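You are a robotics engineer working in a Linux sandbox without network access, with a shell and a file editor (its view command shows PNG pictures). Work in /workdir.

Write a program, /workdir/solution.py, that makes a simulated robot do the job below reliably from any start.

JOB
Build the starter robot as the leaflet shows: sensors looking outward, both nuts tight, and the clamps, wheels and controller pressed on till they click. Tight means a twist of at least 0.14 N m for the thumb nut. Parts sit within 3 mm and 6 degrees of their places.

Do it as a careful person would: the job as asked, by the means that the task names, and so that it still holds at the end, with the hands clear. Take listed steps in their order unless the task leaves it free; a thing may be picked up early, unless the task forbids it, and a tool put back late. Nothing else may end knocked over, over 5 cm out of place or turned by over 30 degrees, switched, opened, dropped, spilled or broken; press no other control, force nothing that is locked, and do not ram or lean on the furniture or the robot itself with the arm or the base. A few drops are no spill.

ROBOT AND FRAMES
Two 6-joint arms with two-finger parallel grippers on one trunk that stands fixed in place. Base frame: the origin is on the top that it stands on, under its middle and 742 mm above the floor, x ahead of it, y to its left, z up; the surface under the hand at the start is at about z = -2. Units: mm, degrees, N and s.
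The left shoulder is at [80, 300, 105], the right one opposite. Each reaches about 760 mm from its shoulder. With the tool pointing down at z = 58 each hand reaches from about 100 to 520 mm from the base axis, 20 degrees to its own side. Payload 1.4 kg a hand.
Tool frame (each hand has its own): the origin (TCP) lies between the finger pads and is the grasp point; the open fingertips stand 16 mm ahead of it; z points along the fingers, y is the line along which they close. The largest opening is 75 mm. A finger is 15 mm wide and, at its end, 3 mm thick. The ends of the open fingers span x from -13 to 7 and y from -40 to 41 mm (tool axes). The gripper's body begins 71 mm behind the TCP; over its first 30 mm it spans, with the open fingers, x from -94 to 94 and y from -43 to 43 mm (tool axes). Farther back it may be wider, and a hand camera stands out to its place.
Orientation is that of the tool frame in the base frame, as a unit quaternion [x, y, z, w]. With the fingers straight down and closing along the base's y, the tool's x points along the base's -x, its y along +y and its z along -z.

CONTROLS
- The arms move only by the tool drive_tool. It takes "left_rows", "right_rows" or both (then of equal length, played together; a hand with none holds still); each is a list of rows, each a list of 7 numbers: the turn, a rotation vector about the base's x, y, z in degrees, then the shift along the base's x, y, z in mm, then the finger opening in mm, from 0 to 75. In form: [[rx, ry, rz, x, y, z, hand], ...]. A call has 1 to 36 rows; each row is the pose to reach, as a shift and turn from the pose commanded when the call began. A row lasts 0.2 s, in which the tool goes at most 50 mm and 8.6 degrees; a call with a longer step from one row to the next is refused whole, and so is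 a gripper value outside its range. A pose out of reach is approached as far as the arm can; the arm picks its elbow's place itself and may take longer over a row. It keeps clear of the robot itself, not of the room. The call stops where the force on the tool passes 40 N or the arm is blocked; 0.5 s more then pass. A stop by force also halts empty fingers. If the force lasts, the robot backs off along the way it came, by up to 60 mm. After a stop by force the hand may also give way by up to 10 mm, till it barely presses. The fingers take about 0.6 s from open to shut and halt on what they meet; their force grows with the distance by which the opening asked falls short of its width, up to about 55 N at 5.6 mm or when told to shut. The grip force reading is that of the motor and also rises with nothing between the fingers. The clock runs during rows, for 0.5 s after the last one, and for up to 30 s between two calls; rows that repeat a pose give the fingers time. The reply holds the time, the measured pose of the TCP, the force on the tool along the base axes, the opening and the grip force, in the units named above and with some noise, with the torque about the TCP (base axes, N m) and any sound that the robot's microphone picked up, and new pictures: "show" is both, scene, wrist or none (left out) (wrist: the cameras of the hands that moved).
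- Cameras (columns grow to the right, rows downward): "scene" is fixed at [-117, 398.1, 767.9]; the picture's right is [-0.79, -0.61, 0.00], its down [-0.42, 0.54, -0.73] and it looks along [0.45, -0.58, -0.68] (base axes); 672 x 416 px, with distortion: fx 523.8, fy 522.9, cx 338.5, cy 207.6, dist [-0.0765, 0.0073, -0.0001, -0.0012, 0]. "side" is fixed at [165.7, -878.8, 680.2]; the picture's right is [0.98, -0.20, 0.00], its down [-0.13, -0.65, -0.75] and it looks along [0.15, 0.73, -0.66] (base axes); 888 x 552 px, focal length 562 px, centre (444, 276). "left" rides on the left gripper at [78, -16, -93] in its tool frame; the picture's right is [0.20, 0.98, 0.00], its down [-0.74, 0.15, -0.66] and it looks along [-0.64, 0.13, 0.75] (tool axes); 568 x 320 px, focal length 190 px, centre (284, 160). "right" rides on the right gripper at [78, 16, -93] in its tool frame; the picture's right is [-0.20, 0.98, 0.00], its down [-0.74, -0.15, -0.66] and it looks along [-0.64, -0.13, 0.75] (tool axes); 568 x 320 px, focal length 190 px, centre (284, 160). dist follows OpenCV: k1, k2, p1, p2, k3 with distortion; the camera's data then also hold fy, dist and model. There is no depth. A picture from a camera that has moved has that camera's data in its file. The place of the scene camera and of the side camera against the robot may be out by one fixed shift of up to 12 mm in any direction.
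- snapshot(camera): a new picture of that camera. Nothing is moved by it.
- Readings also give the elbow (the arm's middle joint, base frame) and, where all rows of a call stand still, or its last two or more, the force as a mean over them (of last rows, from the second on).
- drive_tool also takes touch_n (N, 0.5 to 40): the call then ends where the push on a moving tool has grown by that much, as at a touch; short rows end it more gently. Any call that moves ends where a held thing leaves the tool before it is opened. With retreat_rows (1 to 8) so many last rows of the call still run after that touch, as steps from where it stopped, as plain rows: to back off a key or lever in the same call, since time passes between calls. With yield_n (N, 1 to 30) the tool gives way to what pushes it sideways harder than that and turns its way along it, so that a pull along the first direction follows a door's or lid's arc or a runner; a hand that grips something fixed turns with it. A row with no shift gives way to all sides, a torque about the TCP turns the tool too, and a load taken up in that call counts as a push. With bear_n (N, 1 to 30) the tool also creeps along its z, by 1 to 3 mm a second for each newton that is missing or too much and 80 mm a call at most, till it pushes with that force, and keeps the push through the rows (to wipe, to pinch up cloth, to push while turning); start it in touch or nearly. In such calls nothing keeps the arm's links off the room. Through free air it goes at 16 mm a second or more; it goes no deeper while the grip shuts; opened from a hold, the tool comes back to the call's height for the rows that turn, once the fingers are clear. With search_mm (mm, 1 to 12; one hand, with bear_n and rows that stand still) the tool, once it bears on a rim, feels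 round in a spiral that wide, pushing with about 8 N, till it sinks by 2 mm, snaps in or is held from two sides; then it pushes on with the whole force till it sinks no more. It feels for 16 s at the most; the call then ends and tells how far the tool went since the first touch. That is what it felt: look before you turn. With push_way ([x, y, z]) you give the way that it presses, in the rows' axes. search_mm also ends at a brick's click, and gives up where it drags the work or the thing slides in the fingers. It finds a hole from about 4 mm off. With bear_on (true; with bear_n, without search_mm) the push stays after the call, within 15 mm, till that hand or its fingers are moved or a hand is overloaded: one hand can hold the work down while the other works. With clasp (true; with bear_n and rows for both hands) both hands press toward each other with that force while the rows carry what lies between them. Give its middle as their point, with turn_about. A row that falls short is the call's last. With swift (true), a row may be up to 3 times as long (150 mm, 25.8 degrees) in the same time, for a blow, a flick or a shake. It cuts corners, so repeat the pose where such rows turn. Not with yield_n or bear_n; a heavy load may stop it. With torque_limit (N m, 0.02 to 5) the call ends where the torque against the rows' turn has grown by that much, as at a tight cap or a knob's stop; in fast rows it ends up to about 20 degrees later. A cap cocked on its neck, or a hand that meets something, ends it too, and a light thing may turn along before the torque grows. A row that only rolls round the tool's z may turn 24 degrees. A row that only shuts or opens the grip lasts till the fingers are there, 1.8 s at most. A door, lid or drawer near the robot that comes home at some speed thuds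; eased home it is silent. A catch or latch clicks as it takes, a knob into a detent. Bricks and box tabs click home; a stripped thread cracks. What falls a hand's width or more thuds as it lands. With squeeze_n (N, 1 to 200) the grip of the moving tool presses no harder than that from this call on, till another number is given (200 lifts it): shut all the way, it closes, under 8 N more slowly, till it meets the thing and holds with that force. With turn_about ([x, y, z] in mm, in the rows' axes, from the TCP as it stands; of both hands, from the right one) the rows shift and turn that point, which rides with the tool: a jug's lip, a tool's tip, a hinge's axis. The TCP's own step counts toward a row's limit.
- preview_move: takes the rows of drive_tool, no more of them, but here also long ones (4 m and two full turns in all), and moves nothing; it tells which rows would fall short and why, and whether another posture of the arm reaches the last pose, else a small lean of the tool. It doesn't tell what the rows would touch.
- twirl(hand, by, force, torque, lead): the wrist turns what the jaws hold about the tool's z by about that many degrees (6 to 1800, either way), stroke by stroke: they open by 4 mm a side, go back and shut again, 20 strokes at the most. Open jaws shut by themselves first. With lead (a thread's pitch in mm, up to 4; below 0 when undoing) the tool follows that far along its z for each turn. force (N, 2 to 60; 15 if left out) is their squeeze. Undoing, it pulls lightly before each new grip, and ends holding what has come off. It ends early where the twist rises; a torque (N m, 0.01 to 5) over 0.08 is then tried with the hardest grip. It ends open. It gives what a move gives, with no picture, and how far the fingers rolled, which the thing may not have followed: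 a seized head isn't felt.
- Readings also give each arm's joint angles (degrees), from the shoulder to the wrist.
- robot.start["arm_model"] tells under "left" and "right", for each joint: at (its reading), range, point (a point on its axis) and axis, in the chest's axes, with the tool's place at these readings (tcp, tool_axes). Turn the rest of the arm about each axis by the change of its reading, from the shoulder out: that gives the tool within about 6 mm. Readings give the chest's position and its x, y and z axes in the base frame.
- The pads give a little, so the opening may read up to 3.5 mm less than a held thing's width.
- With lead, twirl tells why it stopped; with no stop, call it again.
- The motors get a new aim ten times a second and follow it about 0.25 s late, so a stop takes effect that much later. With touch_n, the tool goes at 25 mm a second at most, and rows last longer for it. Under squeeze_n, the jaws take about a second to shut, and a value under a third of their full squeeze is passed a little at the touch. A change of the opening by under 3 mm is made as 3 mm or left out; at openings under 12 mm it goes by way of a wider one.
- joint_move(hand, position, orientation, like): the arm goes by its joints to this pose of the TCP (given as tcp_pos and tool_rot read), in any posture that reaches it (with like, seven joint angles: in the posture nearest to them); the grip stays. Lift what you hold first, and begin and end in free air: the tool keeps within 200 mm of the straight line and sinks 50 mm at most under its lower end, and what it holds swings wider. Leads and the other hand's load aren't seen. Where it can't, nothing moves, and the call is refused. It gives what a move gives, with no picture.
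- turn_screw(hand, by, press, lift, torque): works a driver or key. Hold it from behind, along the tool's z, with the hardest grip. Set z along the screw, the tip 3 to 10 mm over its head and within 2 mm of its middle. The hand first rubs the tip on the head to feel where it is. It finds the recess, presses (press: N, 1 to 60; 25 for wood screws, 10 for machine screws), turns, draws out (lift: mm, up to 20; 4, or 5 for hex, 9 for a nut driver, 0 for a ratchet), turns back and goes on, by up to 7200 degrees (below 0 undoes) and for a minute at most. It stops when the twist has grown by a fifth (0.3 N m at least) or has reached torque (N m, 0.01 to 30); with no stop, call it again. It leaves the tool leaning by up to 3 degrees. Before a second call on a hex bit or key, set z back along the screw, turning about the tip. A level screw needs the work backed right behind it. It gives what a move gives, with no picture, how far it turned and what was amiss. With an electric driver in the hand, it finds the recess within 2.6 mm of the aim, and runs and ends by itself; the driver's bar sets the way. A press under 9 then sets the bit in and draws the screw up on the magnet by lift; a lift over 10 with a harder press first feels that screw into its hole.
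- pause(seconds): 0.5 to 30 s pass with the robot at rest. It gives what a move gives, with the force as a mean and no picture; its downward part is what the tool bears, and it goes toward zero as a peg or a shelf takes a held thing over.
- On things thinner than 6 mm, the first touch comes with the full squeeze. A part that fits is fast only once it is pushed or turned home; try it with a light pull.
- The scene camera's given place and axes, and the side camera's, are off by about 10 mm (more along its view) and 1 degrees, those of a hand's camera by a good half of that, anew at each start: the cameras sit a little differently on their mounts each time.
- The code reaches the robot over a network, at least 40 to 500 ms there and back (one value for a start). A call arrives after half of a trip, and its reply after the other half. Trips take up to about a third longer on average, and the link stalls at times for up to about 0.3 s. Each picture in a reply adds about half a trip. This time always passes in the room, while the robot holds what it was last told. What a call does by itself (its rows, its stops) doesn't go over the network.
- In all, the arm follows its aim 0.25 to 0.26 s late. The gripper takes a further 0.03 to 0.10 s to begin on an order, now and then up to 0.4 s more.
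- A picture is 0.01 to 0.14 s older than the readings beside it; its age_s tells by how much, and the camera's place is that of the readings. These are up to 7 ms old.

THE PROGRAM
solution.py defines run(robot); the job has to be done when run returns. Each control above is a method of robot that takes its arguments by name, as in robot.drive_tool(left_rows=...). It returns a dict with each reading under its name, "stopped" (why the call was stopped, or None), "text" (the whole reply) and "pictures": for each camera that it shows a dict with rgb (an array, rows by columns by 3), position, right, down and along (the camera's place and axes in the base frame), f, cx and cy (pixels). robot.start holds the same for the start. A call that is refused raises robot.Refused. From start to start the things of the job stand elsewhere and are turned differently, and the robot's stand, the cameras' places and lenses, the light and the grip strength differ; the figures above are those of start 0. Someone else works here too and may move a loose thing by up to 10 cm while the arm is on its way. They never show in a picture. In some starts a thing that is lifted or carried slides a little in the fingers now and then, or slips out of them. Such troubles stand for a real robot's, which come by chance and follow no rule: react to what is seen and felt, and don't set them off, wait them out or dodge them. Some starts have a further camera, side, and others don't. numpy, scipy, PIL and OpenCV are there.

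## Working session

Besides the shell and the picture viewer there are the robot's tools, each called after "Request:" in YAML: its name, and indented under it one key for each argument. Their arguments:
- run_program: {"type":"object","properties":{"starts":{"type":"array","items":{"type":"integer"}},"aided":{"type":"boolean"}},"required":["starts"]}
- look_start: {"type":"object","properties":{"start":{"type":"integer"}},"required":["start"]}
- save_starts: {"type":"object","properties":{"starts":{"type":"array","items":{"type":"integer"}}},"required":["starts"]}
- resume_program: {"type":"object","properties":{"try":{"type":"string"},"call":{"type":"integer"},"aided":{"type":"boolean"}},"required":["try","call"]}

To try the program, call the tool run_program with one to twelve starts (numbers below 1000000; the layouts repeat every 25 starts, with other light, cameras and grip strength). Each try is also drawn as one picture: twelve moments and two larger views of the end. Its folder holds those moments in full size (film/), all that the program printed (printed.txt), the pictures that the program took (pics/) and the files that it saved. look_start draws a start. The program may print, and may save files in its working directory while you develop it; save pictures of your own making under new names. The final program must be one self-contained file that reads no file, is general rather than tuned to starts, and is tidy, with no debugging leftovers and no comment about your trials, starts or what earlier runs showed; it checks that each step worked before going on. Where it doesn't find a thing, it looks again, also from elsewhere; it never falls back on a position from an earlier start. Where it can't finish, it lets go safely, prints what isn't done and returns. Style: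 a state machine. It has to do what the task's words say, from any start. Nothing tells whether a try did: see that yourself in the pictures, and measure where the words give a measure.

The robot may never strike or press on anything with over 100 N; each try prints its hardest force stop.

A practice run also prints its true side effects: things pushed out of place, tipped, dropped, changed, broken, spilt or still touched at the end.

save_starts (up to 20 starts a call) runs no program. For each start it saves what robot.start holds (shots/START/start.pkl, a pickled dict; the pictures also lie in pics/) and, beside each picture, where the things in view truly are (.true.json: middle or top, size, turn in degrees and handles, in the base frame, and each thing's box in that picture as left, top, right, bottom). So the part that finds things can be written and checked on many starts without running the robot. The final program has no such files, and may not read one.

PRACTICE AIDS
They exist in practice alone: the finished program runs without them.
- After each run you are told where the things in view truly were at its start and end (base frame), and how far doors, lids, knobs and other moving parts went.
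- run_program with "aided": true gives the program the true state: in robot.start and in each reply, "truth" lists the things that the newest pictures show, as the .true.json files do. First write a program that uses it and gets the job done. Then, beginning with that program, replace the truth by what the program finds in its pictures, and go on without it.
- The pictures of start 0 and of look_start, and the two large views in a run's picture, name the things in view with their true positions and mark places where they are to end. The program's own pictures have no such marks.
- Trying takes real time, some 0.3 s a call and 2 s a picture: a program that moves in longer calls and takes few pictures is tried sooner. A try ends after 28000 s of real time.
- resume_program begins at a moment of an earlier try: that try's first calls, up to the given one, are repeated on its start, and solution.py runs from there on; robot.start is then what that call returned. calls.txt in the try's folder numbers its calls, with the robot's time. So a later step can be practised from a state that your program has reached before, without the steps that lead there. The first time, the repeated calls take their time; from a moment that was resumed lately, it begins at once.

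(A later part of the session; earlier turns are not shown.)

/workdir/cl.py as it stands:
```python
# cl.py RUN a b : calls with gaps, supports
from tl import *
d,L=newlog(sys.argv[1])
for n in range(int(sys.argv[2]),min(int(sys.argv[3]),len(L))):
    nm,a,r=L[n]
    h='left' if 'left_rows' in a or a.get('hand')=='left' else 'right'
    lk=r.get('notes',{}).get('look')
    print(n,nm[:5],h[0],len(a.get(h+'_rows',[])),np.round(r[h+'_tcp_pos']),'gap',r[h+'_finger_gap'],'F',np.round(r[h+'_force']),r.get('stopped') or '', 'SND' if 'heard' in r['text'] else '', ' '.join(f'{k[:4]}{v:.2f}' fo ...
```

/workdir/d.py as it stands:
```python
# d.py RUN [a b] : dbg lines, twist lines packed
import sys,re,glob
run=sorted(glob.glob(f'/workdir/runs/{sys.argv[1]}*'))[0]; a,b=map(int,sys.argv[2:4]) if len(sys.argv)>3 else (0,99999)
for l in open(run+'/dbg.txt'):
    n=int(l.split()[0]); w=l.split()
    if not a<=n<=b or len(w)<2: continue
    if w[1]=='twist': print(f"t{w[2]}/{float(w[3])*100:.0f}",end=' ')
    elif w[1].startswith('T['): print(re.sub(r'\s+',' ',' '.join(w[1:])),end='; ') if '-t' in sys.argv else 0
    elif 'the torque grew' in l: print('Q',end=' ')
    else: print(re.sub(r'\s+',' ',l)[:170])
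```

```bash
cd /workdir && python3 d.py 042_start3 | tail -90 | cut -c1-200
```

```text
85 pushed [1. 1.6 0.5 1.9 0.1 1.9] 6 T[252, 207, 18]-129/0 [0 0 0]/2 
90 above [-0.1 -0.1 -0. -0.1 -0.6 34.9] T[250, 207, 18]-128/0 [-2 0 33]/0 
91 in [-0.3 -0.2 -0.2 0.2 -1.6 31.5] [ 0.8 -0.3 5.6] T[250, 207, 18]-128/0 [-1 -1 29]/0 
92 in [ 0.3 0.1 -0.1 0.2 -1.7 31.4] [-0.6 0.5 3.9] T[250, 207, 18]-128/0 [-1 -1 29]/1 
94 wiggled [ 0. -0. 0.1 1.1 0.6 30. ] [-1.8 0.2 1.8] T[250, 207, 18]-128/0 [-1 0 28]/0 
95 in [ 0.4 -0.2 -0. 1.2 -0.5 24.8] [-0.7 -0.2 -0.7] T[250, 208, 18]-128/0 [ 0 0 22]/1 
96 in [ 0.5 -0.2 -0.3 1. -0.5 21. ] [ 0.5 -0.3 0.5] T[251, 209, 18]-127/0 [ 0 -1 18]/1 
97 in [ 0.3 -0.6 -0.2 1.6 -0.6 16.1] [-1.4 0.1 0.2] T[250, 209, 18]-127/0 [-1 -1 14]/1 
98 in [ 0.2 -0.5 -0.2 1.5 -0.6 11.5] [ 1.7 -0.3 0.6] T[250, 210, 18]-127/0 [ 0 -1 8]/1 
99 in [ 0.4 -0.6 -0.4 1.3 -0.3 6.3] [-0.4 0.7 0.4] T[250, 210, 18]-126/0 [ 0 -1 4]/1 
100 in [ 0.3 -0.4 -0.4 1.4 -0.4 2.9] [0.2 0. 0.4] T[250, 212, 18]-126/0 [1 0 1]/1 
101 in [ 0.4 -0.4 -0.4 1.5 -0.9 1.9] [ 0. -0.5 4.8] T[250, 212, 18]-126/0 [ 1 0 -1]/1 
102 in [ 0.6 -0.3 0.1 1.2 -0. 1.6] [-0.3 -0.3 4.3] T[250, 212, 18]-126/0 [ 0 0 -1]/1 
104 pushed [ 1. -0.8 0.3 1.2 -0.2 1.8] 6 T[250, 212, 18]-126/0 [ 0 0 -1]/1 
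108 wiggled [ 1. -1.2 0.2 -3.7 -0.8 1.6] [-1.6 -0.3 1.6] T[252, 215, 18]-125/0 [-1 0 -1]/2 
109 in [ 0.9 0. -0.6 1.5 -0.4 1.6] [-0.1 1. 7.5] T[252, 215, 18]-125/0 [-1 0 -1]/1 
111 pushed [ 1.5 -0.1 -0.5 1.5 -0.6 1.6] 6 T[252, 215, 18]-125/0 [ 0 0 -1]/2 
113 release 10.0 0.3 
114 fitted spacer True -1.2 0.59 T[252, 216, 18]-125/0 [ 1 0 -1]/0 
114 plan spacer 2 left [110.8 1.1] [268.4 158.5] [0, 0] 
124 picked -0.7 [-0. -0.3 0. -1.1 0.1 -0.3] 
129 above [-0.2 -0.1 0.1 0.1 -0.1 38.3] T[252, 216, 18]-125/0 [ 0 -1 38]/0 
130 in [ 0.1 0.1 -0.1 0.1 -1.1 36.3] [1.1 0.5 4. ] T[252, 216, 18]-125/0 [ 0 -2 36]/0 
131 in [ 0.1 0.1 -0.1 0. -1.1 36.1] [0.5 1.7 5.3] T[252, 216, 18]-125/0 [ 0 -2 36]/0 
136 wiggled [-1. 0.4 -0.2 0.2 5.1 32.9] [-1.4 0.3 0.9] T[254, 213, 18]-124/0 [ 0 0 33]/1 
137 in [-0.1 0.1 -0.6 0.2 0.4 27.9] [-0.1 -1. 0.7] T[252, 215, 18]-125/0 [ 0 0 28]/0 
138 in [-0.1 0.3 0.1 0.1 0.5 22. ] [ 1.5 -2.3 1.1] T[252, 215, 18]-125/0 [-1 0 22]/0 
139 in [ 0.1 0.3 0.4 0.1 0.5 16.9] [ 0. 0.5 -0.1] T[252, 216, 18]-125/0 [ 1 -1 17]/0 
140 in [ 0.1 0.4 0.3 0.2 0.5 11.9] [ 0.3 0.2 -0.2] T[251, 216, 18]-125/0 [ 0 -1 12]/0 
141 in [0.1 0.4 0.6 0.5 0.7 7.5] [ 0.3 0.7 -0.3] T[251, 217, 18]-126/0 [ 0 -1 8]/0 
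142 in [-0.1 0.3 0.1 0.1 0.7 1.3] [ 1.2 -1.8 0.2] T[250, 218, 18]-126/0 [ 0 -1 1]/1 
143 in [-0. 0.3 -0. -0. 0.7 -1. ] [0.6 0.4 2.3] T[250, 218, 18]-126/0 [ 0 -1 -1]/0 
144 in [ 0.2 0.3 0. -0.1 0.7 -1. ] [ 0.7 -0.8 5.1] T[250, 218, 18]-126/0 [ 0 -1 -1]/0 
146 pushed [ 0.1 0.7 0. 0.2 0.6 -0.5] 6 T[250, 218, 18]-126/0 [ 0 -1 -1]/1 
148 release 10.0 0.3 
149 fitted spacer True -0.4 0.73 T[250, 218, 18]-126/0 [ 0 0 -1]/0 
149 plan spacer 3 left [522. 92.3] [304.7 214.6] [11, 11] 
159 picked -0.7 [-0. -0.3 -0. -1.3 0.1 4.3] 
163 above [ 0. -0.1 0.3 -0.2 -0.2 38.6] T[250, 218, 18]-126/0 [-1 0 39]/1 
164 in [ 0.1 -0. 0.1 -0.8 -0.2 32.3] [1. 0.6 0.8] T[250, 218, 18]-126/0 [-1 0 32]/1 
165 in [ 0.1 -0.1 0.1 -0.1 -0.2 26.1] [-0.7 1.2 0.4] T[250, 218, 18]-126/0 [ 0 0 26]/1 
166 in [ 0.2 0.1 0.1 -0. -0.1 25.3] [1.1 0.6 5.1] T[250, 218, 18]-126/0 [ 0 0 25]/1 
170 wiggled [-0. -0.8 0.2 -4.6 -1. 20.7] [ 1.5 0.3 -0.2] T[252, 219, 18]-125/0 [-1 0 21]/1 
171 in [ 0. -0.5 -0.7 0.1 -0. 13.7] [ 0.4 -0.6 0.1] T[252, 219, 18]-125/0 [ 1 0 14]/1 
172 in [-0.1 -1. -0.1 0.4 -0.5 6.9] [0.6 0.8 0.9] T[252, 219, 18]-125/0 [1 0 8]/0 
173 in [ 0. -0.3 -0.3 0.5 0.4 2. ] [-0.1 0.1 0.2] T[251, 219, 18]-125/0 [1 1 3]/0 
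174 in [ 0. -0.2 -0.1 0.2 0.1 -2. ] [0. 0.6 2.1] T[251, 219, 18]-126/0 [ 0 0 -1]/0 
176 pushed [-0.1 -0.3 -0.1 0.3 0.2 -1.9] 6 T[251, 219, 18]-126/0 [ 0 0 -1]/0 
178 release 10.0 0.3 
179 fitted spacer True 0.7 0.63 T[251, 219, 18]-126/0 [ 0 0 -1]/0 
179 plan deck 1 left [528.9 229.4] [269. 201.1] [-11, -11] 
192 picked -1.0 [ 0. 0.3 0. -0.4 -0.1 1.2] 
196 above [-0.3 0. 0.2 0.5 -0.4 13.4] T[251, 219, 18]-126/0 [ 1 0 12]/0 
197 in [-0.1 -0.2 0.2 0.6 -0. 8.8] [-0.2 0. -1.2] T[251, 218, 18]-126/0 [0 0 7]/0 
198 in [ 0.1 -0.1 0.1 0.5 0.1 5.4] [-0.7 0. 0.6] T[251, 218, 18]-126/0 [0 0 4]/0 
199 in [ 0.3 -0.1 0.1 0.4 0.5 3. ] [-0.3 0.2 0.2] T[251, 218, 18]-126/0 [0 1 2]/0 
200 in [ 0.1 -0. 0.1 0.4 0.4 0.9] [ 0.7 -0.5 0.9] T[252, 218, 18]-126/0 [ 1 0 -1]/0 
201 in [ 0.1 -0. 0.1 0.3 0.5 0.8] [-0.3 0.7 4.2] T[252, 218, 18]-126/0 [ 1 0 -1]/0 
203 pushed [-0.3 -0.1 0.1 0.3 0.5 1. ] 6 T[252, 218, 18]-125/0 [ 1 0 -1]/0 
205 release 10.0 0.1 
206 fitted deck True 1.3 0.54 T[252, 218, 18]-125/0 [ 1 0 -1]/0 
206 plan controller 0 left [374.5 423.3] [269.5 199.8] [0, 0] 
215 picked -0.5 [-0. -0.2 -0.1 0.5 0.2 0.7] 
219 above [-0. 0.2 -0. 0.2 0.4 8.4] T[252, 218, 18]-125/0 - 
220 in [ 0.2 0.2 -0.1 0.3 -0.2 6.6] [ 0.9 -0.7 3.3] T[252, 218, 18]-125/0 - 
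221 in [ 0.2 0.2 -0.1 0.3 -0.1 6.6] [ 1.4 -0.7 4.4] T[252, 218, 18]-125/0 - 
223 pushed [ 0.2 0.1 -0.2 0.5 0. 6.5] 15 T[252, 218, 18]-125/0 - 
225 wiggled [ 0.1 0.1 -0.2 -2.1 0.1 6.3] [-0.9 0.3 0.3] T[252, 218, 18]-125/0 - 
226 in [ 0.3 0.2 -0.3 -0.8 0.5 6.1] [ 0.5 -0.1 2.8] T[252, 218, 18]-125/0 - 
228 pushed [ 0.3 0.2 -0.1 -0.8 0.6 6. ] 20 T[252, 218, 18]-125/0 - 
230 wiggled [ 0.3 0.4 -0.2 2.4 0.9 5.9] [-0.2 0.9 1.4] T[251, 217, 18]-126/0 - 
231 in [0.3 0.1 0.5 0.6 0.5 5.9] [ 1.5 -1.5 5.1] T[251, 217, 18]-126/0 - 
233 pushed [0.4 0.1 0.7 0.7 0.2 6.1] 27 T[251, 217, 18]-126/0 - 
236 wiggled [ 0.6 -0.6 0.9 -2.1 -0.8 6. ] [-0.4 -2. 6.3] T[251, 217, 18]-126/0 - 
237 in [ 0.5 -0.1 0. -0.3 -0.4 6. ] [0.5 0.3 3.7] T[251, 217, 18]-126/0 - 
239 pushed [ 0.7 -0.1 0.1 -0.3 -0.4 6. ] 35 T[251, 217, 18]-126/0 - 
241 release 9.4 0.2 
242 fitted controller False 4.7 0.45 T[251, 217, 18]-126/0 - 
255 fitted controller False 5.2 0.47 T[251, 217, 18]-126/0 - 
255 TROUBLE Trouble('the controller is not fast') [('fasten', 2383)] 
269 fitted controller False 5.6 0.54 T[251, 217, 18]-126/0 - 
269 TROUBLE Trouble('the controller is not fast') [('fasten', 2383)] 
281 fitted controller False 4.9 0.32 T[251, 217, 18]-126/0 - 
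281 TROUBLE Trouble('the controller is not fast') [('fasten', 2383)] 
295 fitted controller False 5.4 0.47 T[250, 218, 18]-126/0 - 
295 TROUBLE Trouble('the controller is not fast') [('fasten', 2383)] 
307 fitted controller False 5.4 0.26 T[250, 218, 18]-126/0 - 
307 TROUBLE Trouble('the controller is not fast') [('fasten', 2383)] 
319 fitted controller False 6.3 0.5 T[249, 218, 18]-126/0 - 
319 TROUBLE Trouble('the controller is not fast') [('fasten', 2383)] 
```

```bash
cd /workdir && for s in 16 1 10; do echo == $s; python3 d.py 042_start$s | awk '/plan controller/{p=1} p' | cut -c1-150 | head -30; done; cat src/c_shapes.py
```

```text
== 16
174 plan controller 1 left [471.7 150.2] [359.4 97.5] [-11, -11] 
184 picked -0.5 [-0.1 0.4 -0. -2. 0.2 2.6] 
192 above [-0.1 -0.1 -0.1 -0.7 1.2 9.8] T[333, 86, 16]-83/0 - 
193 in [ 0.2 -0.1 0. 0.2 1.9 6.1] [-1. -0.6 1.9] T[333, 86, 16]-83/0 - 
194 in [ 0.5 -0.2 0.1 0.2 1.9 6.1] [0.9 0. 2.4] T[333, 86, 16]-83/0 - 
196 pushed [ 0.6 0.1 -0. -0.5 1.1 6.1] 15 T[333, 86, 16]-83/0 - 
197 wiggled [ 0.6 0.2 -0.2 0.6 0.4 6.2] [-0.5 0.7 0. ] T[333, 86, 16]-83/0 - 
198 in [ 0.6 0.1 -0. 0. 0.8 6.1] [ 0.4 -0.4 2.3] T[333, 86, 16]-83/0 - 
200 pushed [ 0.3 0.2 0.2 -0.2 0.7 5.9] 20 T[333, 86, 16]-83/0 - 
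202 wiggled [0.2 0.3 0.2 1.5 2.8 5.9] [-0.4 0.6 0. ] T[333, 86, 16]-83/0 - 
203 in [0.5 0. 0.4 1. 2.3 5.8] [ 0.3 -1. 2.2] T[333, 86, 16]-83/0 - 
205 pushed [0.4 0.2 0.6 0.8 2.2 5.7] 27 T[333, 86, 16]-83/0 - 
208 wiggled [ 0.8 -0.3 0.7 -1. 0.4 5.8] [-1. -0.7 1.3] T[333, 86, 16]-83/0 - 
209 in [ 0.7 -0.2 0. -0.4 0.6 5.7] [-0.9 1.2 0.4] T[333, 86, 16]-83/0 - 
211 pushed [ 0.8 -0.2 -0. -0.4 0.9 5.4] 35 T[333, 86, 16]-83/0 - 
213 release 9.4 0.2 
214 fitted controller False 8.0 0.42 T[333, 87, 16]-83/0 - 
226 fitted controller False 4.9 0.46 T[333, 87, 16]-83/0 - 
226 TROUBLE Trouble('the controller is not fast') [('fasten', 2383)] 
238 fitted controller False 3.4 0.39 T[333, 87, 16]-83/0 - 
238 TROUBLE Trouble('the controller is not fast') [('fasten', 2383)] 
253 fitted controller False 3.3 0.47 T[332, 87, 16]-83/0 - 
253 TROUBLE Trouble('the controller is not fast') [('fasten', 2383)] 
268 fitted controller False 2.9 0.37 T[329, 88, 16]-83/0 - 
268 TROUBLE Trouble('the controller is not fast') [('fasten', 2383)] 
283 fitted controller False 8.0 0.51 T[328, 88, 16]-83/0 - 
283 TROUBLE Trouble('the controller is not fast') [('fasten', 2383)] 
298 fitted controller False 7.2 0.46 T[325, 87, 16]-82/0 - 
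298 TROUBLE Trouble('the controller is not fast') [('fasten', 2383)] 
== 1
243 plan controller 13 right [ 170.9 -297.5] [ 321.8 -184.1] [34, 34] 
252 picked -0.5 [ 0. 0.2 0. -2. -0.1 2.3] 
256 above [-0.1 0. -0. 0.3 0.6 8.9] T[358, -201, 16]56/0 - 
257 in [-0.5 -0.5 0.4 0.4 -0. 7.3] [-0.8 -0.7 1.8] T[359, -201, 16]56/0 - 
258 in [-0.6 -0.4 0.4 0.4 -0.3 6.5] [-0.9 0.1 2.7] T[359, -201, 16]56/0 - 
260 pushed [-1.1 -0.2 0.7 0.4 -0.2 6.6] 15 T[360, -201, 16]56/0 - 
262 wiggled [-1.1 -0.6 0.9 -1.2 1.5 6.8] [0.8 0.9 1.2] T[359, -202, 16]56/0 - 
263 in [-1.3 -0.3 0.6 0.2 -0.1 6.4] [-1.4 -0.5 2.6] T[362, -201, 16]56/0 - 
265 pushed [-1.6 -0. 1. 0.4 0. 6.4] 20 T[362, -201, 16]56/0 - 
266 wiggled [-1.6 -0.1 1.1 1. 1.7 6.4] [-0.3 -0.7 1.2] T[362, -201, 16]56/0 - 
267 in [-1.5 -0.3 0.9 0.3 -0.1 6.2] [-1. -0.2 2.3] T[365, -202, 16]56/0 - 
269 > heard: snap 
269 pushed [-0.8 0.1 1. 0.3 1.9 1.9] 27 T[366, -202, 16]57/0 - 
271 release 9.4 0.2 
272 fitted controller True 0.8 0.57 T[366, -202, 16]57/0 - 
== 10
332 plan controller 6 left [289. 251.5] [393.9 -63.5] [11, 11] 
345 picked -0.3 [-0. -0.1 0.1 -1.1 -0. 1.9] 
349 above [-0.1 -0.2 0. 0.4 0.1 9.1] T[407, -33, 16]166/0 - 
350 in [ 0.2 0.4 -0. 0. 0.4 7.7] [-1.4 1.9 2.3] T[407, -33, 16]166/0 - 
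351 in [ 0.3 0.5 -0.1 -0. 0.5 7.8] [-0.5 1. 2.1] T[407, -33, 16]166/0 - 
353 pushed [-0.3 0.4 -0.1 -0. 0.8 5.1] 15 T[407, -33, 16]167/0 - 
356 wiggled [-0.3 0.4 0. -1. -2.5 5.2] [-0.4 -1.7 1.5] T[407, -33, 16]166/0 - 
357 > heard: snap 
358 pushed [-1. 0.8 -0.1 -0.1 0.3 1.7] 20 T[407, -32, 16]166/0 - 
360 release 9.4 0.1 
361 fitted controller True 0.6 0.65 T[407, -32, 16]166/0 - 
# ------------------------------------------------------------------ the shapes of the kit, as they lie on the table

BLUE, NAVY, GREEN, JADE, RED = (0.28, 0.53, 1.02), (0.27, 0.3, 0.62), (0.2, 0.72, 0.36), (0.36, 0.84, 0.5), (1.1, 0.2, 0.24)
ORANGE, YELLOW, BRASS, BRONZE = (1.25, 0.62, 0.22), (1.3, 1.05, 0.2), (1.0, 0.74, 0.26), (0.62, 0.47, 0.17)
WHITE, CREAM, STEEL, GLINT = (1.3, 1.3, 1.3), (1.25, 1.23, 1.15), (0.9, 0.9, 0.92), (1.9, 1.9, 1.9)
GREY, DARK, BLACK, SPOKES = (0.62, 0.62, 0.6), (0.33, 0.33, 0.35), (0.24, 0.23, 0.24), (1.25, 0.98, 0.85)

PLATE = 12.2
AXLE = 27.5
POSTS = ((26.1, 6.5), (-26.1, 6.5), (33.05, 48.55), (-33.05, 48.55))
SLOTS = (shift(0, -52.55), shift(32.05, -42.5) @ turn(z=45), shift(-32.05, -42.5) @ turn(z=-45))
ALONG_X = turn(y=90)

CHASSIS = Solid(paired([rod(*POSTS[2], 5, (0, PLATE - 3.5), DARK, 6)]) + placed(shift(z=PLATE), [
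    prism([(-45.9, 59.5), (-45.9, -43.5), (-29.9, -59.5), (29.9, -59.5), (45.9, -43.5), (45.9, 59.5)], (-3.5, 0), BLUE),
    box((-5.75, 5.75), (AXLE - 11.05, AXLE + 11.05), (0, 9.5), BLUE),
    *placed(shift(y=-17.45), rim(22.5, 11.5, 2.3, (0, 4.3), BLUE)),
    *[piece for slot in SLOTS for piece in placed(slot, rim(7.2, 2.75, 2.6, (0, 7.9), BLUE))],
    *paired([*[box(xs, (AXLE + side * 8.4, AXLE + side * 11.15), (0, 6.8), BLUE)
               for xs in ((5.75, 16.4), (31.6, 45.5)) for side in (-1, 1)],
             box((42.4, 45.5), (AXLE - 8.4, AXLE + 8.4), (0, 5.1), BLUE),
             rod(*POSTS[0], 2.2, (0, 29), STEEL, 10), cone(*POSTS[0], (2.2, 1.3), (29, 31), STEEL, 10),
             rod(*POSTS[2], 2.4, (0, 35), STEEL, 10), cone(*POSTS[2], (2.4, 1.5), (35, 37.3), STEEL, 10)])]))
MOTOR = Solid(placed(shift(z=8) @ ALONG_X, [
    box((-7.2, 7.2), (-7.2, 7.2), (-18.2, -16.2), BLACK), box((-7.5, 7.5), (-7.5, 7.5), (-16.2, 3.4), STEEL),
    box((-8, 8), (-8, 8), (3.4, 18.1), BRASS), rod(0, 0, 1.4, (18.1, 33), GLINT, 8)]))
CLAMP = Solid([box((-9.4, -6.5), (-11.45, 11.45), (0, 13.8), ORANGE),
               *[box((-6.5, 9.4), (side * 8.35, side * 11.45), (0, 13.8), ORANGE) for side in (-1, 1)]])
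WHEEL = Solid(placed(shift(z=24) @ ALONG_X, [
    rod(0, 0, 20, (-5.4, 5.4), BLACK, 24), rod(0, 0, 16, (-5.9, 0), CREAM, 24), rod(0, 0, 16, (0, 5.9), SPOKES, 24),
    rod(0, 0, 2.8, (-5.92, -5.9), DARK, 12)]))
HUB = np.array([carry(shift(5.9, 0, 24) @ turn(x=angle), (0, 0, radius)) for radius in (7, 11) for angle in range(0, 360, 6)])
BATTERY = Solid([box((-21.9, 21.9), (-11, 11), (0, 15), YELLOW), box((-17, 17), (-8, 8), (15, 15.02), WHITE)])
SENSOR = Solid([box((-7, 7), (-2.5, 2.5), (0, 8), BLACK), box((-9, 9), (-3.9, 3.9), (8, 28), BLACK),
                box((-8.8, 8.8), (3.9, 4.1), (8.2, 27.8), GREEN),
                *ball(4.5, -5.9, 18.6, 3.4, RED), *ball(-4.5, -5.9, 18.6, 3.4, WHITE)])
SPACER = Solid([rod(0, 0, 6, (0, 23.9), CREAM), rod(0, 0, 2.9, (23.9, 23.92), GREY, 12)])
DECK = Solid([box((-41.9, 41.9), (-27.9, 27.9), (12, 14), JADE), prism([(-5.5, -20.2), (0, -26.8), (5.5, -20.2)], (14, 14.02), WHITE),
              *paired([box((4.8, 10.4), (-17.4, 17.4), (14, 21.6), BLACK), box((20.7, 32.8), (-6.9, 5.2), (14, 15.1), DARK),
                       rod(37.2, -2, 2.5, (14, 19.6), STEEL, 10),
                       *[rod(x, y - AXLE, radius, (14, top), colour, 12) for x, y in POSTS[::2]
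                         for radius, top, colour in ((4.85, 14.02, BRONZE), (2.8, 14.04, GREY))]])])
NUT = Solid([rod(0, 0, 5.8, (0, 5.6), BRONZE), rod(0, 0, 11, (5.6, 15), BRASS, 20), rod(0, 0, 2.5, (15, 15.02), BLACK, 12)])
CONTROLLER = Solid([box((-10, 10), (-18.5, 18.5), (7, 8.6), NAVY), box((-6.8, 6.8), (-12.8, 4.5), (8.6, 17.6), STEEL),
                    box((-4, 4), (13, 18.8), (8.6, 11.8), WHITE), *paired([box((7, 8.2), (-15, 15), (0, 7), BRONZE)])])
STRIP = Solid([box((-70, 70), (-18, 18), (0, 2), WHITE),
               *[piece for x in (-52, 0, 52) for piece in placed(shift(x), rim(7.8, 3, 2.6, (2, 8), WHITE))]])
WHEEL_STAND = Solid([box((-18, 18), (-24, 24), (0, 3), WHITE), box((-9, 9), (-16, 16), (3, 12), WHITE)])
DECK_STAND = Solid([rod(0, 0, 42, (0, 12), WHITE)])
LEAFLET = Solid([(np.array([[(x, 0, 0), (x, 190, 0), (x, 152, 264)] for x in (-214, 214)], float), CREAM)])

# ------------------------------------------------------------------ the gripper, in the tool's frame

MOUNTS = {"left": to_pose([-34.2, -28.0, 74.85, 78.2, -15.5, -92.3]), "right": to_pose([-29.45, -36.05, 96.8, 78.8, 15.9, -93.4])}
FINGER_RINGS = np.array([[(front, inner, z), (front - 0.04 * (outer - inner), outer, z), (back, outer, z), (back, inner, z)]
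                         for z, front, back, inner, outer in ((16, 6.15, -5.05, -0.1, 2.85), (-10.9, 6.58, -30.07, 0.85, 7.4),
                                                              (-53.1, 7.18, -69.32, 4.1, 24.9), (-60.9, 7.29, -76.57, 4.7, 24.85))])
FINGER_PADDING = np.dstack([np.outer((-1.6, -8, -8, -8), (0, 0, 1, 1)), np.outer((0, 2.2, 0, 0), (0, 1, 1, 0)), np.zeros((4, 4))])


def fingers(gap, padded=False):
    rings = FINGER_RINGS + padded * FINGER_PADDING
    finger = placed(shift(y=gap / 2), [(rings[index:index + 2], DARK) for index in range(3)])
    return Solid(finger + placed(np.diag([1.0, -1, 1, 1]), finger))


def housing(hand, gap):
    side = 1 if hand == "left" else -1
    return Solid([box((-88, -6), (-48, 48), (-100, -63), DARK),
                  box((-18, 13), (side * (gap / 2 + 29), side * (gap / 2 - 30)), (-75, -55), DARK)])
```

```bash
cd /workdir && cat vz.py && cat v.py | head -50
```

```text
# vz.py kind scale radius RUN:call[n] ... : zoom on a thing
from tl import *
kind,s,r=sys.argv[1],float(sys.argv[2]),int(sys.argv[3]); ims=[]; cache={}
for spec in sys.argv[4:]:
    run,c=spec.split(':'); n=int(c.rstrip('n'))
    if run not in cache: cache[run]=newlog(run)
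    d,L=cache[run]
    while 'look' not in L[n][2].get('notes',{}): n+=1
    lk=L[n][2]['notes']['look']; p=getpic(d,L,n,lk[0]); pic=Picture(p)
    sc=[(KINDS[k].solid,P) for k,P,_ in lk[3] if k in KINDS]+[(fingers(lk[1]),inv(lk[2]))]
    P=min([P for k,P,_ in lk[3] if k==kind],key=lambda P:length(P[:3,3])); u=np.rint(pic.project(carry(P,KINDS[kind].solid.middle))).astype(int)
    x0=int(np.clip(u[0]-r,0,568-2*r)); y0=int(np.clip(u[1]-r,0,320-2*r))
    im=draw(p,[] if c.endswith('n') else sc,(x0,y0,x0+2*r,y0+2*r),s); cv2.putText(im,spec,(3,14),0,.45,(0,0,255),1); ims.append(im)
montage(ims,min(len(ims),int(1100//(2*r*s))),'/tmp/m.png')
# v.py RUN [-s scale] [-c cols] [-b x0,y0,x1,y1] [-n (no overlay)] call...
from tl import *
import argparse
ap=argparse.ArgumentParser(); ap.add_argument('run'); ap.add_argument('calls',nargs='+'); ap.add_argument('-s',type=float,default=2.5); ap.add_argument('-c',type=int,default=2); ap.add_argument('-b',default='174,20,394,220'); ap.add_argument('-n',action='store_true')
a=ap.parse_args(); d,L=newlog(a.run); ims=[]; bx=(0,0,568,320) if a.b=='f' else tuple(map(int,a.b.split(',')))
for c in a.calls:
    n=int(c.rstrip('n')); lk=L[n][2].get('notes',{}).get('look')
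    for h in L[n][2]['pictures']:
        if h not in HANDS: continue
        sc=[]
        if lk and lk[0]==h and not a.n and not c.endswith('n'): sc=[(KINDS[k].solid,P) for k,P,_ in lk[3] if k in KINDS]+[(fingers(lk[1]),inv(lk[2]))]
        im=draw(getpic(d,L,n,h),sc,bx,a.s); cv2.putText(im,f'{n} '+(' '.join(f'{k[:4]}{v:.2f}' for k,_,v in lk[3] if v is not None) if lk else ''),(3,14),0,.45,(0,0,255),1); ims.append(im)
montage(ims,a.c,'/tmp/m.png')
```

```bash
cd /workdir && python3 vz.py controller 4.5 40 042_start3:219n 042_start3:242n 042_start3:255n 042_start16:214n 042_start1:272n 042_start10:361n && echo ok
```

```text
ok
```

View /tmp/m.png

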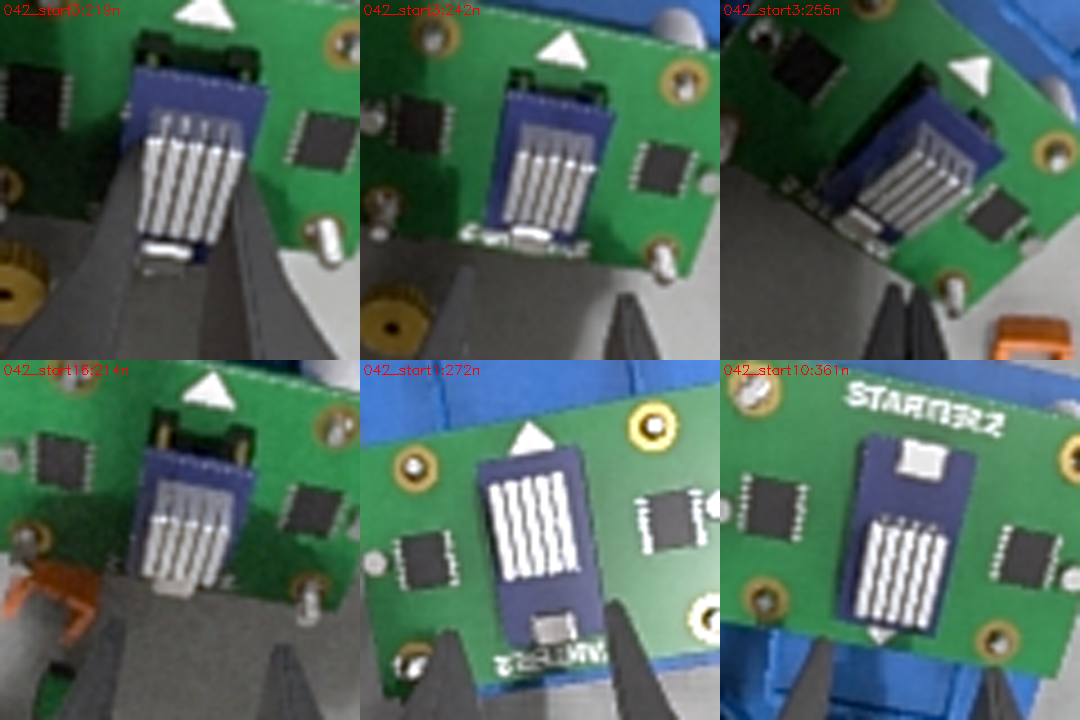

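```bash
cd /workdir && python3 cl.py 042_start3 219 256 | cut -c1-150; cat f6.py
```

```text
219 drive l 2 [273. 200.  68.] gap 13.1 F [0. 1. 0.]   whee0.69 chas0.57 moto0.60 cont0.58 whee0.70
220 drive l 4 [272. 200.  66.] gap 13.1 F [ 1. -1.  3.]   whee0.70 chas0.55 moto0.61 cont0.57 whee0.69
221 drive l 4 [272. 200.  66.] gap 13.1 F [ 1. -1.  4.]   whee0.69 chas0.55 moto0.59 cont0.57 whee0.70
222 drive l 2 [272. 199.  65.] gap 13.1 F [ 2. -1. 15.]   
223 drive l 3 [272. 200.  66.] gap 13.1 F [0. 0. 0.]   whee0.70 chas0.55 moto0.57 cont0.58 whee0.71
224 drive l 2 [272. 200.  66.] gap 13.1 F [-0. -0.  0.]   
225 drive l 2 [274. 202.  66.] gap 13.1 F [-1.  0.  0.]   
226 drive l 4 [273. 200.  66.] gap 13.1 F [ 0. -0.  3.]   whee0.70 chas0.56 moto0.59 cont0.55 whee0.69
227 drive l 3 [273. 200.  64.] gap 13.1 F [ 1. -2. 16.]   
228 drive l 4 [273. 201.  66.] gap 13.1 F [ 1. -0.  2.]   whee0.70 chas0.57 moto0.56 cont0.58 whee0.70
229 drive l 2 [273. 200.  66.] gap 13.1 F [1. 1. 2.]   
230 drive l 2 [272. 198.  66.] gap 13.1 F [-0.  1.  1.]   
231 drive l 4 [272. 199.  66.] gap 13.1 F [ 2. -2.  5.]   whee0.69 chas0.56 moto0.59 cont0.60 whee0.72
232 drive l 4 [270. 198.  63.] gap 13.1 F [ 2. -1. 24.]   
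233 drive l 5 [271. 199.  66.] gap 13.1 F [ 0. -0.  1.]   whee0.70 chas0.55 moto0.57 cont0.57 whee0.71
234 drive l 2 [272. 201.  66.] gap 13.1 F [ 0. -1.  3.]   
235 drive l 2 [272. 201.  66.] gap 13.1 F [ 0. -1.  3.]   
236 drive l 2 [272. 202.  66.] gap 13.1 F [-0. -2.  6.]   
237 drive l 4 [272. 200.  66.] gap 13.1 F [0. 0. 4.]   whee0.72 chas0.55 moto0.61 cont0.57 whee0.70
238 drive l 5 [269. 200.  60.] gap 13.1 F [ 2. -1. 30.]   
239 drive l 5 [271. 201.  66.] gap 13.1 F [-0. -1.  4.]   whee0.72 chas0.56 moto0.61 cont0.55 whee0.70
240 drive l 1 [271. 201.  66.] gap 13.1 F [ 0.  0. -0.]   
241 drive l 1 [272. 201.  66.] gap 23.2 F [ 0. -0. -0.]   
242 drive l 7 [270. 202. 109.] gap 23.2 F [1. 0. 0.]   whee0.68 chas0.58 moto0.58 cont0.45 whee0.69
243 drive l 9 [273. 199. 124.] gap 0.7 F [-0.  0. -1.]   whee0.70 chas0.55 clam0.69 moto0.00
244 drive l 3 [274. 200. 102.] gap 0.7 F [ 1. -1.  1.]   whee0.72 chas0.57 clam0.70 moto0.00
245 drive l 3 [274. 200.  95.] gap 0.7 F [1. 0. 0.]   
246 drive l 4 [274. 199.  83.] gap 0.7 F [-0.  0.  0.]   whee0.72 chas0.56 clam0.70 moto0.00
247 drive l 4 [275. 198.  73.] gap 0.7 F [ 0. -0.  0.]   
248 drive l 1 [274. 199.  73.] gap 0.7 F [ 1. -1.  1.]   
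249 drive l 4 [275. 200.  70.] gap 0.7 F [ 1. -0. 23.]   
250 drive l 4 [274. 199.  72.] gap 0.7 F [1. 0. 4.]   whee0.72 chas0.55 clam0.73 moto0.00
251 drive l 5 [272. 200.  68.] gap 0.7 F [ 1.  0. 30.]   
252 drive l 5 [274. 199.  72.] gap 0.7 F [ 4. -0.  4.]   whee0.70 chas0.55 clam0.68 moto0.00
253 drive l 5 [272. 200.  67.] gap 0.7 F [ 3. -1. 29.]   
254 drive l 5 [273. 199.  72.] gap 0.7 F [1. 0. 5.]   whee0.73 chas0.53 clam0.71 moto0.00
255 drive l 7 [270. 200. 109.] gap 0.7 F [ 0.  0. -1.]   whee0.72 chas0.55 clam0.71 cont0.47 moto0.00
# f6.py RUN kind calls...: free fit of a thing, given in the chassis' axes
from tl import *
d,L=newlog(sys.argv[1])
for n in map(int,sys.argv[3:]):
    while 'look' not in L[n][2].get('notes',{}): n+=1
    lk=L[n][2]['notes']['look']; pic=Picture(getpic(d,L,n,lk[0]))
    it=[(k,P) for k,P,_ in lk[3] if k in KINDS]
    sc=[(KINDS[k].solid,P) for k,P in it]+[(fingers(lk[1]),inv(lk[2]))]
    C=[P for k,P in it if k=='chassis'][0]; out=''
    for kind in ('chassis',sys.argv[2]):
        i=min([i for i,(k,P) in enumerate(it) if k==kind],key=lambda i:length((lk[2]@it[i][1])[:2,3]))
        so,P=sc[i]; ab=restep(shift(*-so.middle))
        s=sight(pic,sc,i,C[:3,2],ab@np.diag([4,4,2,1,1,2.])**2@ab.T,gloss=.6)
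        m=shift(*so.middle)
        out+=f' {kind} {apart(inv(C)@P@m,inv(C)@s.pose@m).round(1)} {s.support:.2f}'
    print(n,out)
```

```bash
cd /workdir && cat src/i_eyes.py src/e_world.py
```

```text
# ------------------------------------------------------------------ keeping track of things with the hand cameras

SEEN, WELL_SEEN = 0.3, 0.5
NUDGES = np.array([(0, 0, 0), (2, 2, 2), (7, 7, 5)])
SLIPS = np.array([(0.7, 1.5, 0.8, 0.5, 0.6, 0.5, 1), (0.7, 1.5, 0.8, 2, 0.6, 2, 5), (2, 10, 2, 3, 0.6, 3, 5)])


class Watcher(Room):
    def find_mount(self, arm, pictures):
        """Finds how the camera sits on the hand from the fingers in (picture, gap, up) triples."""
        usual = pose = inv(MOUNTS[arm.hand])
        firmness = 1 / np.array([0.4, 0.4, 0.4, 3, 3, 7]) ** 2
        for reach, blur in ((24, 10), (20, 8), (14, 5), (10, 3), (6, 2), (4, 1), (3, 0.6)):
            matches = [Match(picture, [(fingers(gap), pose), (housing(arm.hand, gap), pose)], 0, up, reach)
                       for picture, gap, up in pictures]
            for _ in range(4):
                back = restep(inv(pose))
                weight, pull = (np.mean(terms, 0) for terms in zip(*[match.pull(pose, blur) for match in matches]))
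                pose = pose @ to_pose(np.linalg.solve(weight + (back.T * firmness) @ back,
                                                      pull + back.T @ (firmness * to_step(usual @ inv(pose)))))
        arm.mount = inv(pose)

    def in_view(self, arm, picture, farthest):
        """The things that the picture should show, the largest first."""
        sizes = {}
        for thing in self.things:
            middle = carry(inv(arm.camera) @ self.pose(thing), thing.kind.solid.middle)
            size = thing.kind.solid.radius / max(middle[2], 1) * picture.f
            if middle[2] > 30 and length(middle) < farthest + thing.kind.solid.radius and picture.holds(picture.project(middle), -size / 2):
                sizes[thing] = size
        return sorted(sizes, key=sizes.get, reverse=True)

    def scene(self, arm, things):
        view, hand, other = inv(arm.camera), inv(arm.mount), self.other(arm)
        return ([(thing.kind.solid, view @ self.pose(thing)) for thing in things] +
                [(fingers(arm.gap), hand), (housing(arm.hand, arm.gap), hand)] + [(fingers(other.gap), view @ other.tool)] * other.busy)

    def sighting(self, arm, picture, things, thing, doubts, enough=WELL_SEEN):
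        """Fits a thing under ever wider doubts till it is well seen; gives the best fit and the index of its doubt."""
        scene, which, best = self.scene(arm, things), things.index(thing), (Sighting(SAME), 0)
        for index, doubt in enumerate(doubts):
            seen = sight(picture, scene, which, arm.camera[2, :3], doubt + shape_doubt(*scene[which]), gloss=0.6)
            if seen.count > 15 and seen.support > 1.15 * best[0].support:
                best = seen, index
            if best[0].support > enough:
                break
        return best

    def track(self, arm, picture, things, thing, nudges):
        """Fits a thing on the table where it is expected, or else as if nudged, and learns from it; gives its support."""
        slopes = self.world.slopes(arm.hand, arm.joints, thing.place, self.pose(thing))
        doubt, own = slopes @ self.world.cov @ slopes.T, slopes[:, thing.place]
        seen, index = self.sighting(arm, picture, things, thing, [2 * doubt + own * nudge ** 2 @ own.T for nudge in nudges])
        if seen.support > SEEN:
            self.world.loosen(thing.place, nudges[index])
            self.world.learn(slopes, seen.weight, seen.pull)
        return seen.support

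    def track_held(self, arm, picture, things):
        """Fits the thing in the fingers, which may have slid, most of all up or down; gives its support."""
        thing, up = arm.held, np.r_[0, 0, 0, arm.tool[2, :3] * (1, 0, 1)]
        thing.offset = arm.first_hold
        ways = restep(shift(z=-PAD) @ thing.offset) @ np.c_[np.eye(6), up]
        doubts = [ways * spread ** 2 @ ways.T for spread in SLIPS]
        seen, index = self.sighting(arm, picture, things, thing, doubts, SEEN)
        if seen.support > SEEN:
            thing.offset = thing.offset @ to_pose(seen.step(thing.kind.solid, doubts[index]))
        return seen.support

    def track_fitted(self, arm, picture, things, thing):
        """Fits a part in its seat, out of which it may stand; gives its support."""
        way = np.r_[0, 0, 0, thing.seat.way @ thing.offset[:3, :3]]
        doubt = np.diag([1, 1, 1, 0.1, 0.1, 0.1]) + 3 ** 2 * np.outer(way, way)
        seen, _ = self.sighting(arm, picture, things, thing, [doubt])
        if seen.support > SEEN:
            thing.offset = thing.offset @ to_pose(way * (way @ seen.step(thing.kind.solid, doubt)))
        return seen.support

    def faces_about(self, arm, picture, thing):
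        """Whether a close picture shows that a part on the table faces the other way: a wheel by its spokes, others by their edges."""
        things, solid = self.in_view(arm, picture, 300), thing.kind.solid
        scene, index, up = self.scene(arm, things), things.index(thing), arm.camera[2, :3]
        pose = scene[index][1]
        if solid is WHEEL:
            side = unit(inv(pose)[:3, 3] - solid.middle)[0]
            hub = picture.project(carry(pose, HUB * (np.sign(side), 1, 1)))
            red = tones(np.maximum(picture.sample(hub[None])[0], 0))[render(scene, picture.rays(hub), up)[0] == index, 1]
            return abs(side) > 0.3 and len(red) > 30 and (np.ptp(np.percentile(red, (30, 92))) > 0.15) != (side > 0)
        doubt, supports = np.diag([0.5, 0.5, 25, 9, 9, 2]) + shape_doubt(solid, pose), []
        for guess in (pose, pose @ thing.kind.about_turn):
            scene[index] = solid, guess
            supports.append(sight(picture, scene, index, up, doubt, gloss=0.6).support)
        return thing.kind.turned(thing.kind.about_turn) > 90 and supports[1] > max(1.25 * supports[0], SEEN)

    def turn_about(self, thing):
        """Takes it that a part on the table faces the other way."""
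        pose, offset = self.pose(thing) @ thing.kind.about_turn, thing.offset @ thing.kind.about_turn
        thing.offset = min(thing.kind.rests, key=lambda rest: length((offset @ inv(rest))[2] * (20, 20, 20, 1) - (0, 0, 20, 0)))
        self.world.put(thing.place, pose @ inv(thing.offset), 2)

    def look(self, arm, reply, *wanted):
        """Takes in the picture of a reply; gives the support of each thing that it tried."""
        picture = Picture(reply["pictures"][arm.hand])
        things = self.in_view(arm, picture, 300)
        loose = [thing for thing in things if thing.kind.pinches and not thing.seat and not self.holder(thing) and thing not in wanted]
        supports = {thing: self.track_fitted(arm, picture, things, thing) if thing.seat else
                    self.track(arm, picture, things, thing, NUDGES if thing in wanted else NUDGES[:1])
                    for thing in [*wanted, *loose[:3]] if thing in things and not self.holder(thing)}
        for chassis, deck in itertools.product(wanted, things):
            if chassis.kind.solid is CHASSIS and deck.kind.solid is DECK and deck.home:
                nudges = NUDGES[:1] if supports.get(chassis, 0) > SEEN else NUDGES
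                supports[chassis] = max(supports.get(chassis, 0), self.track(arm, picture, things, deck, nudges))
        if arm.held in things:
            supports[arm.held] = self.track_held(arm, picture, things)
        return collections.defaultdict(float, supports)


# ------------------------------------------------------------------ where the tools and the things truly are

OFFSETS, SAG, STAND, SEATING, DRIFT = np.arange(30).reshape(5, 6)
ARM_SPREAD = np.ravel([(0.8, 1.0, 1.2, 1.8, 1.5, 4.5), (0.01, 0.04, 0.05, 0.3, 0.35, 0.01), (0.9, 0.9, 0.01, 3.5, 3.5, 2.5),
                       (0.2, 0.2, 0.01, 0.25, 0.15, 0.5), (0.15, 0.15, 0.15, 0.35, 0.35, 0.35)])
USUAL_SAG = np.array([0, 0.03, 0.04, 0.75, 0.8, 0])
USUAL_TORQUES = np.array([0, 7, 5, 0, 0, 0])
FIRST = {"left": 0, "right": len(ARM_SPREAD)}
TABLE = 2 * len(ARM_SPREAD)


class World:
    """A Kalman filter over the errors of the arms' readings, the table's height and each thing's x, y and yaw."""

    def __init__(self):
        self.state = np.r_[np.zeros(TABLE), -2.0]
        self.cov = np.diag(np.r_[ARM_SPREAD, ARM_SPREAD, 5.0] ** 2)

    @property
    def table(self):
        return self.state[TABLE]

    def new_place(self):
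        self.state, self.cov = np.pad(self.state, (0, 3)), np.pad(self.cov, (0, 3))
        return np.arange(len(self.state) - 3, len(self.state))

    def put(self, place, pose, spread):
        """Forgets what was known of a place and starts it anew."""
        self.state[place] = pose[0, 3], pose[1, 3], yaw_of(pose)
        self.cov[place], self.cov[:, place] = 0, 0
        self.loosen(place, spread)

    def loosen(self, place, spread):
        self.cov[place, place] += np.square(spread)

    def pose(self, place):
        x, y, yaw = self.state[place]
        return shift(x, y, self.table) @ turn(z=yaw)

    def travel(self, hand, degrees):
        """The part of an arm's error that depends on its posture fades as its joints move."""
        drift, kept = FIRST[hand] + DRIFT, 0.97 * np.exp(-degrees / 60)
        self.state[drift] *= kept
        self.cov[drift] *= kept
        self.cov[:, drift] *= kept
        self.cov[drift, drift] += (1 - kept ** 2) * ARM_SPREAD[DRIFT] ** 2

    def errors(self, hand, joints):
        """The errors of the joints, of the arm's stand and of the tool's seat at these readings."""
        state = self.state[FIRST[hand]:]
        torques = gravity_torques(joint_frames(hand, joints)) - USUAL_TORQUES
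        return (state[OFFSETS] + (USUAL_SAG + state[SAG]) * torques,
                shift(*BASE[hand]) @ to_pose(state[STAND]) @ shift(*-BASE[hand]), to_pose(state[SEATING] + state[DRIFT]))

    def tool(self, hand, joints):
        off, stand, seat = self.errors(hand, joints)
        return stand @ forward(hand, joints + off) @ seat

    def joints(self, hand, pose):
        """What the joints read with the tool truly at pose."""
        off, stand, seat = self.errors(hand, inverse(hand, pose))
        return inverse(hand, inv(stand) @ pose @ inv(seat)) - off

    def slopes(self, hand, joints, place, pose):
        """How the state steps a thing at pose, which rides on place, against the tool."""
        slopes, first = np.zeros((6, len(self.state))), FIRST[hand]
        frames = joint_frames(hand, joints + self.errors(hand, joints)[0])
        axes = -np.array([restep(inv(frame) @ pose)[:, axis] for frame, axis in zip(frames, AXES)]).T
        slopes[:, first + OFFSETS], slopes[:, first + SAG] = axes, axes * (gravity_torques(frames) - USUAL_TORQUES)
        slopes[:, first + STAND] = -restep(shift(*-BASE[hand]) @ pose)
        slopes[:, first + SEATING] = slopes[:, first + DRIFT] = -restep(inv(frames[-1]) @ pose)
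        slopes[:, np.r_[place, TABLE]] = restep(inv(shift(*self.pose(place)[:3, 3])) @ pose)[:, [3, 4, 2, 5]]
        return slopes

    def learn(self, slopes, weight, pull):
        """Takes in normal equations for a step that follows the state by slopes."""
        cross = self.cov @ slopes.T
        gain = cross @ np.linalg.inv(np.eye(len(pull)) + weight @ slopes @ cross)
        self.state = self.state + gain @ pull
        self.cov = self.cov - gain @ weight @ cross.T
        self.cov = (self.cov + self.cov.T) / 2
```

```bash
cd /workdir && python3 vz.py deck 6 45 042_start3:190n 042_start16:160n 042_start3:206n 042_start10:332n && echo ok
```

```text
ok
```

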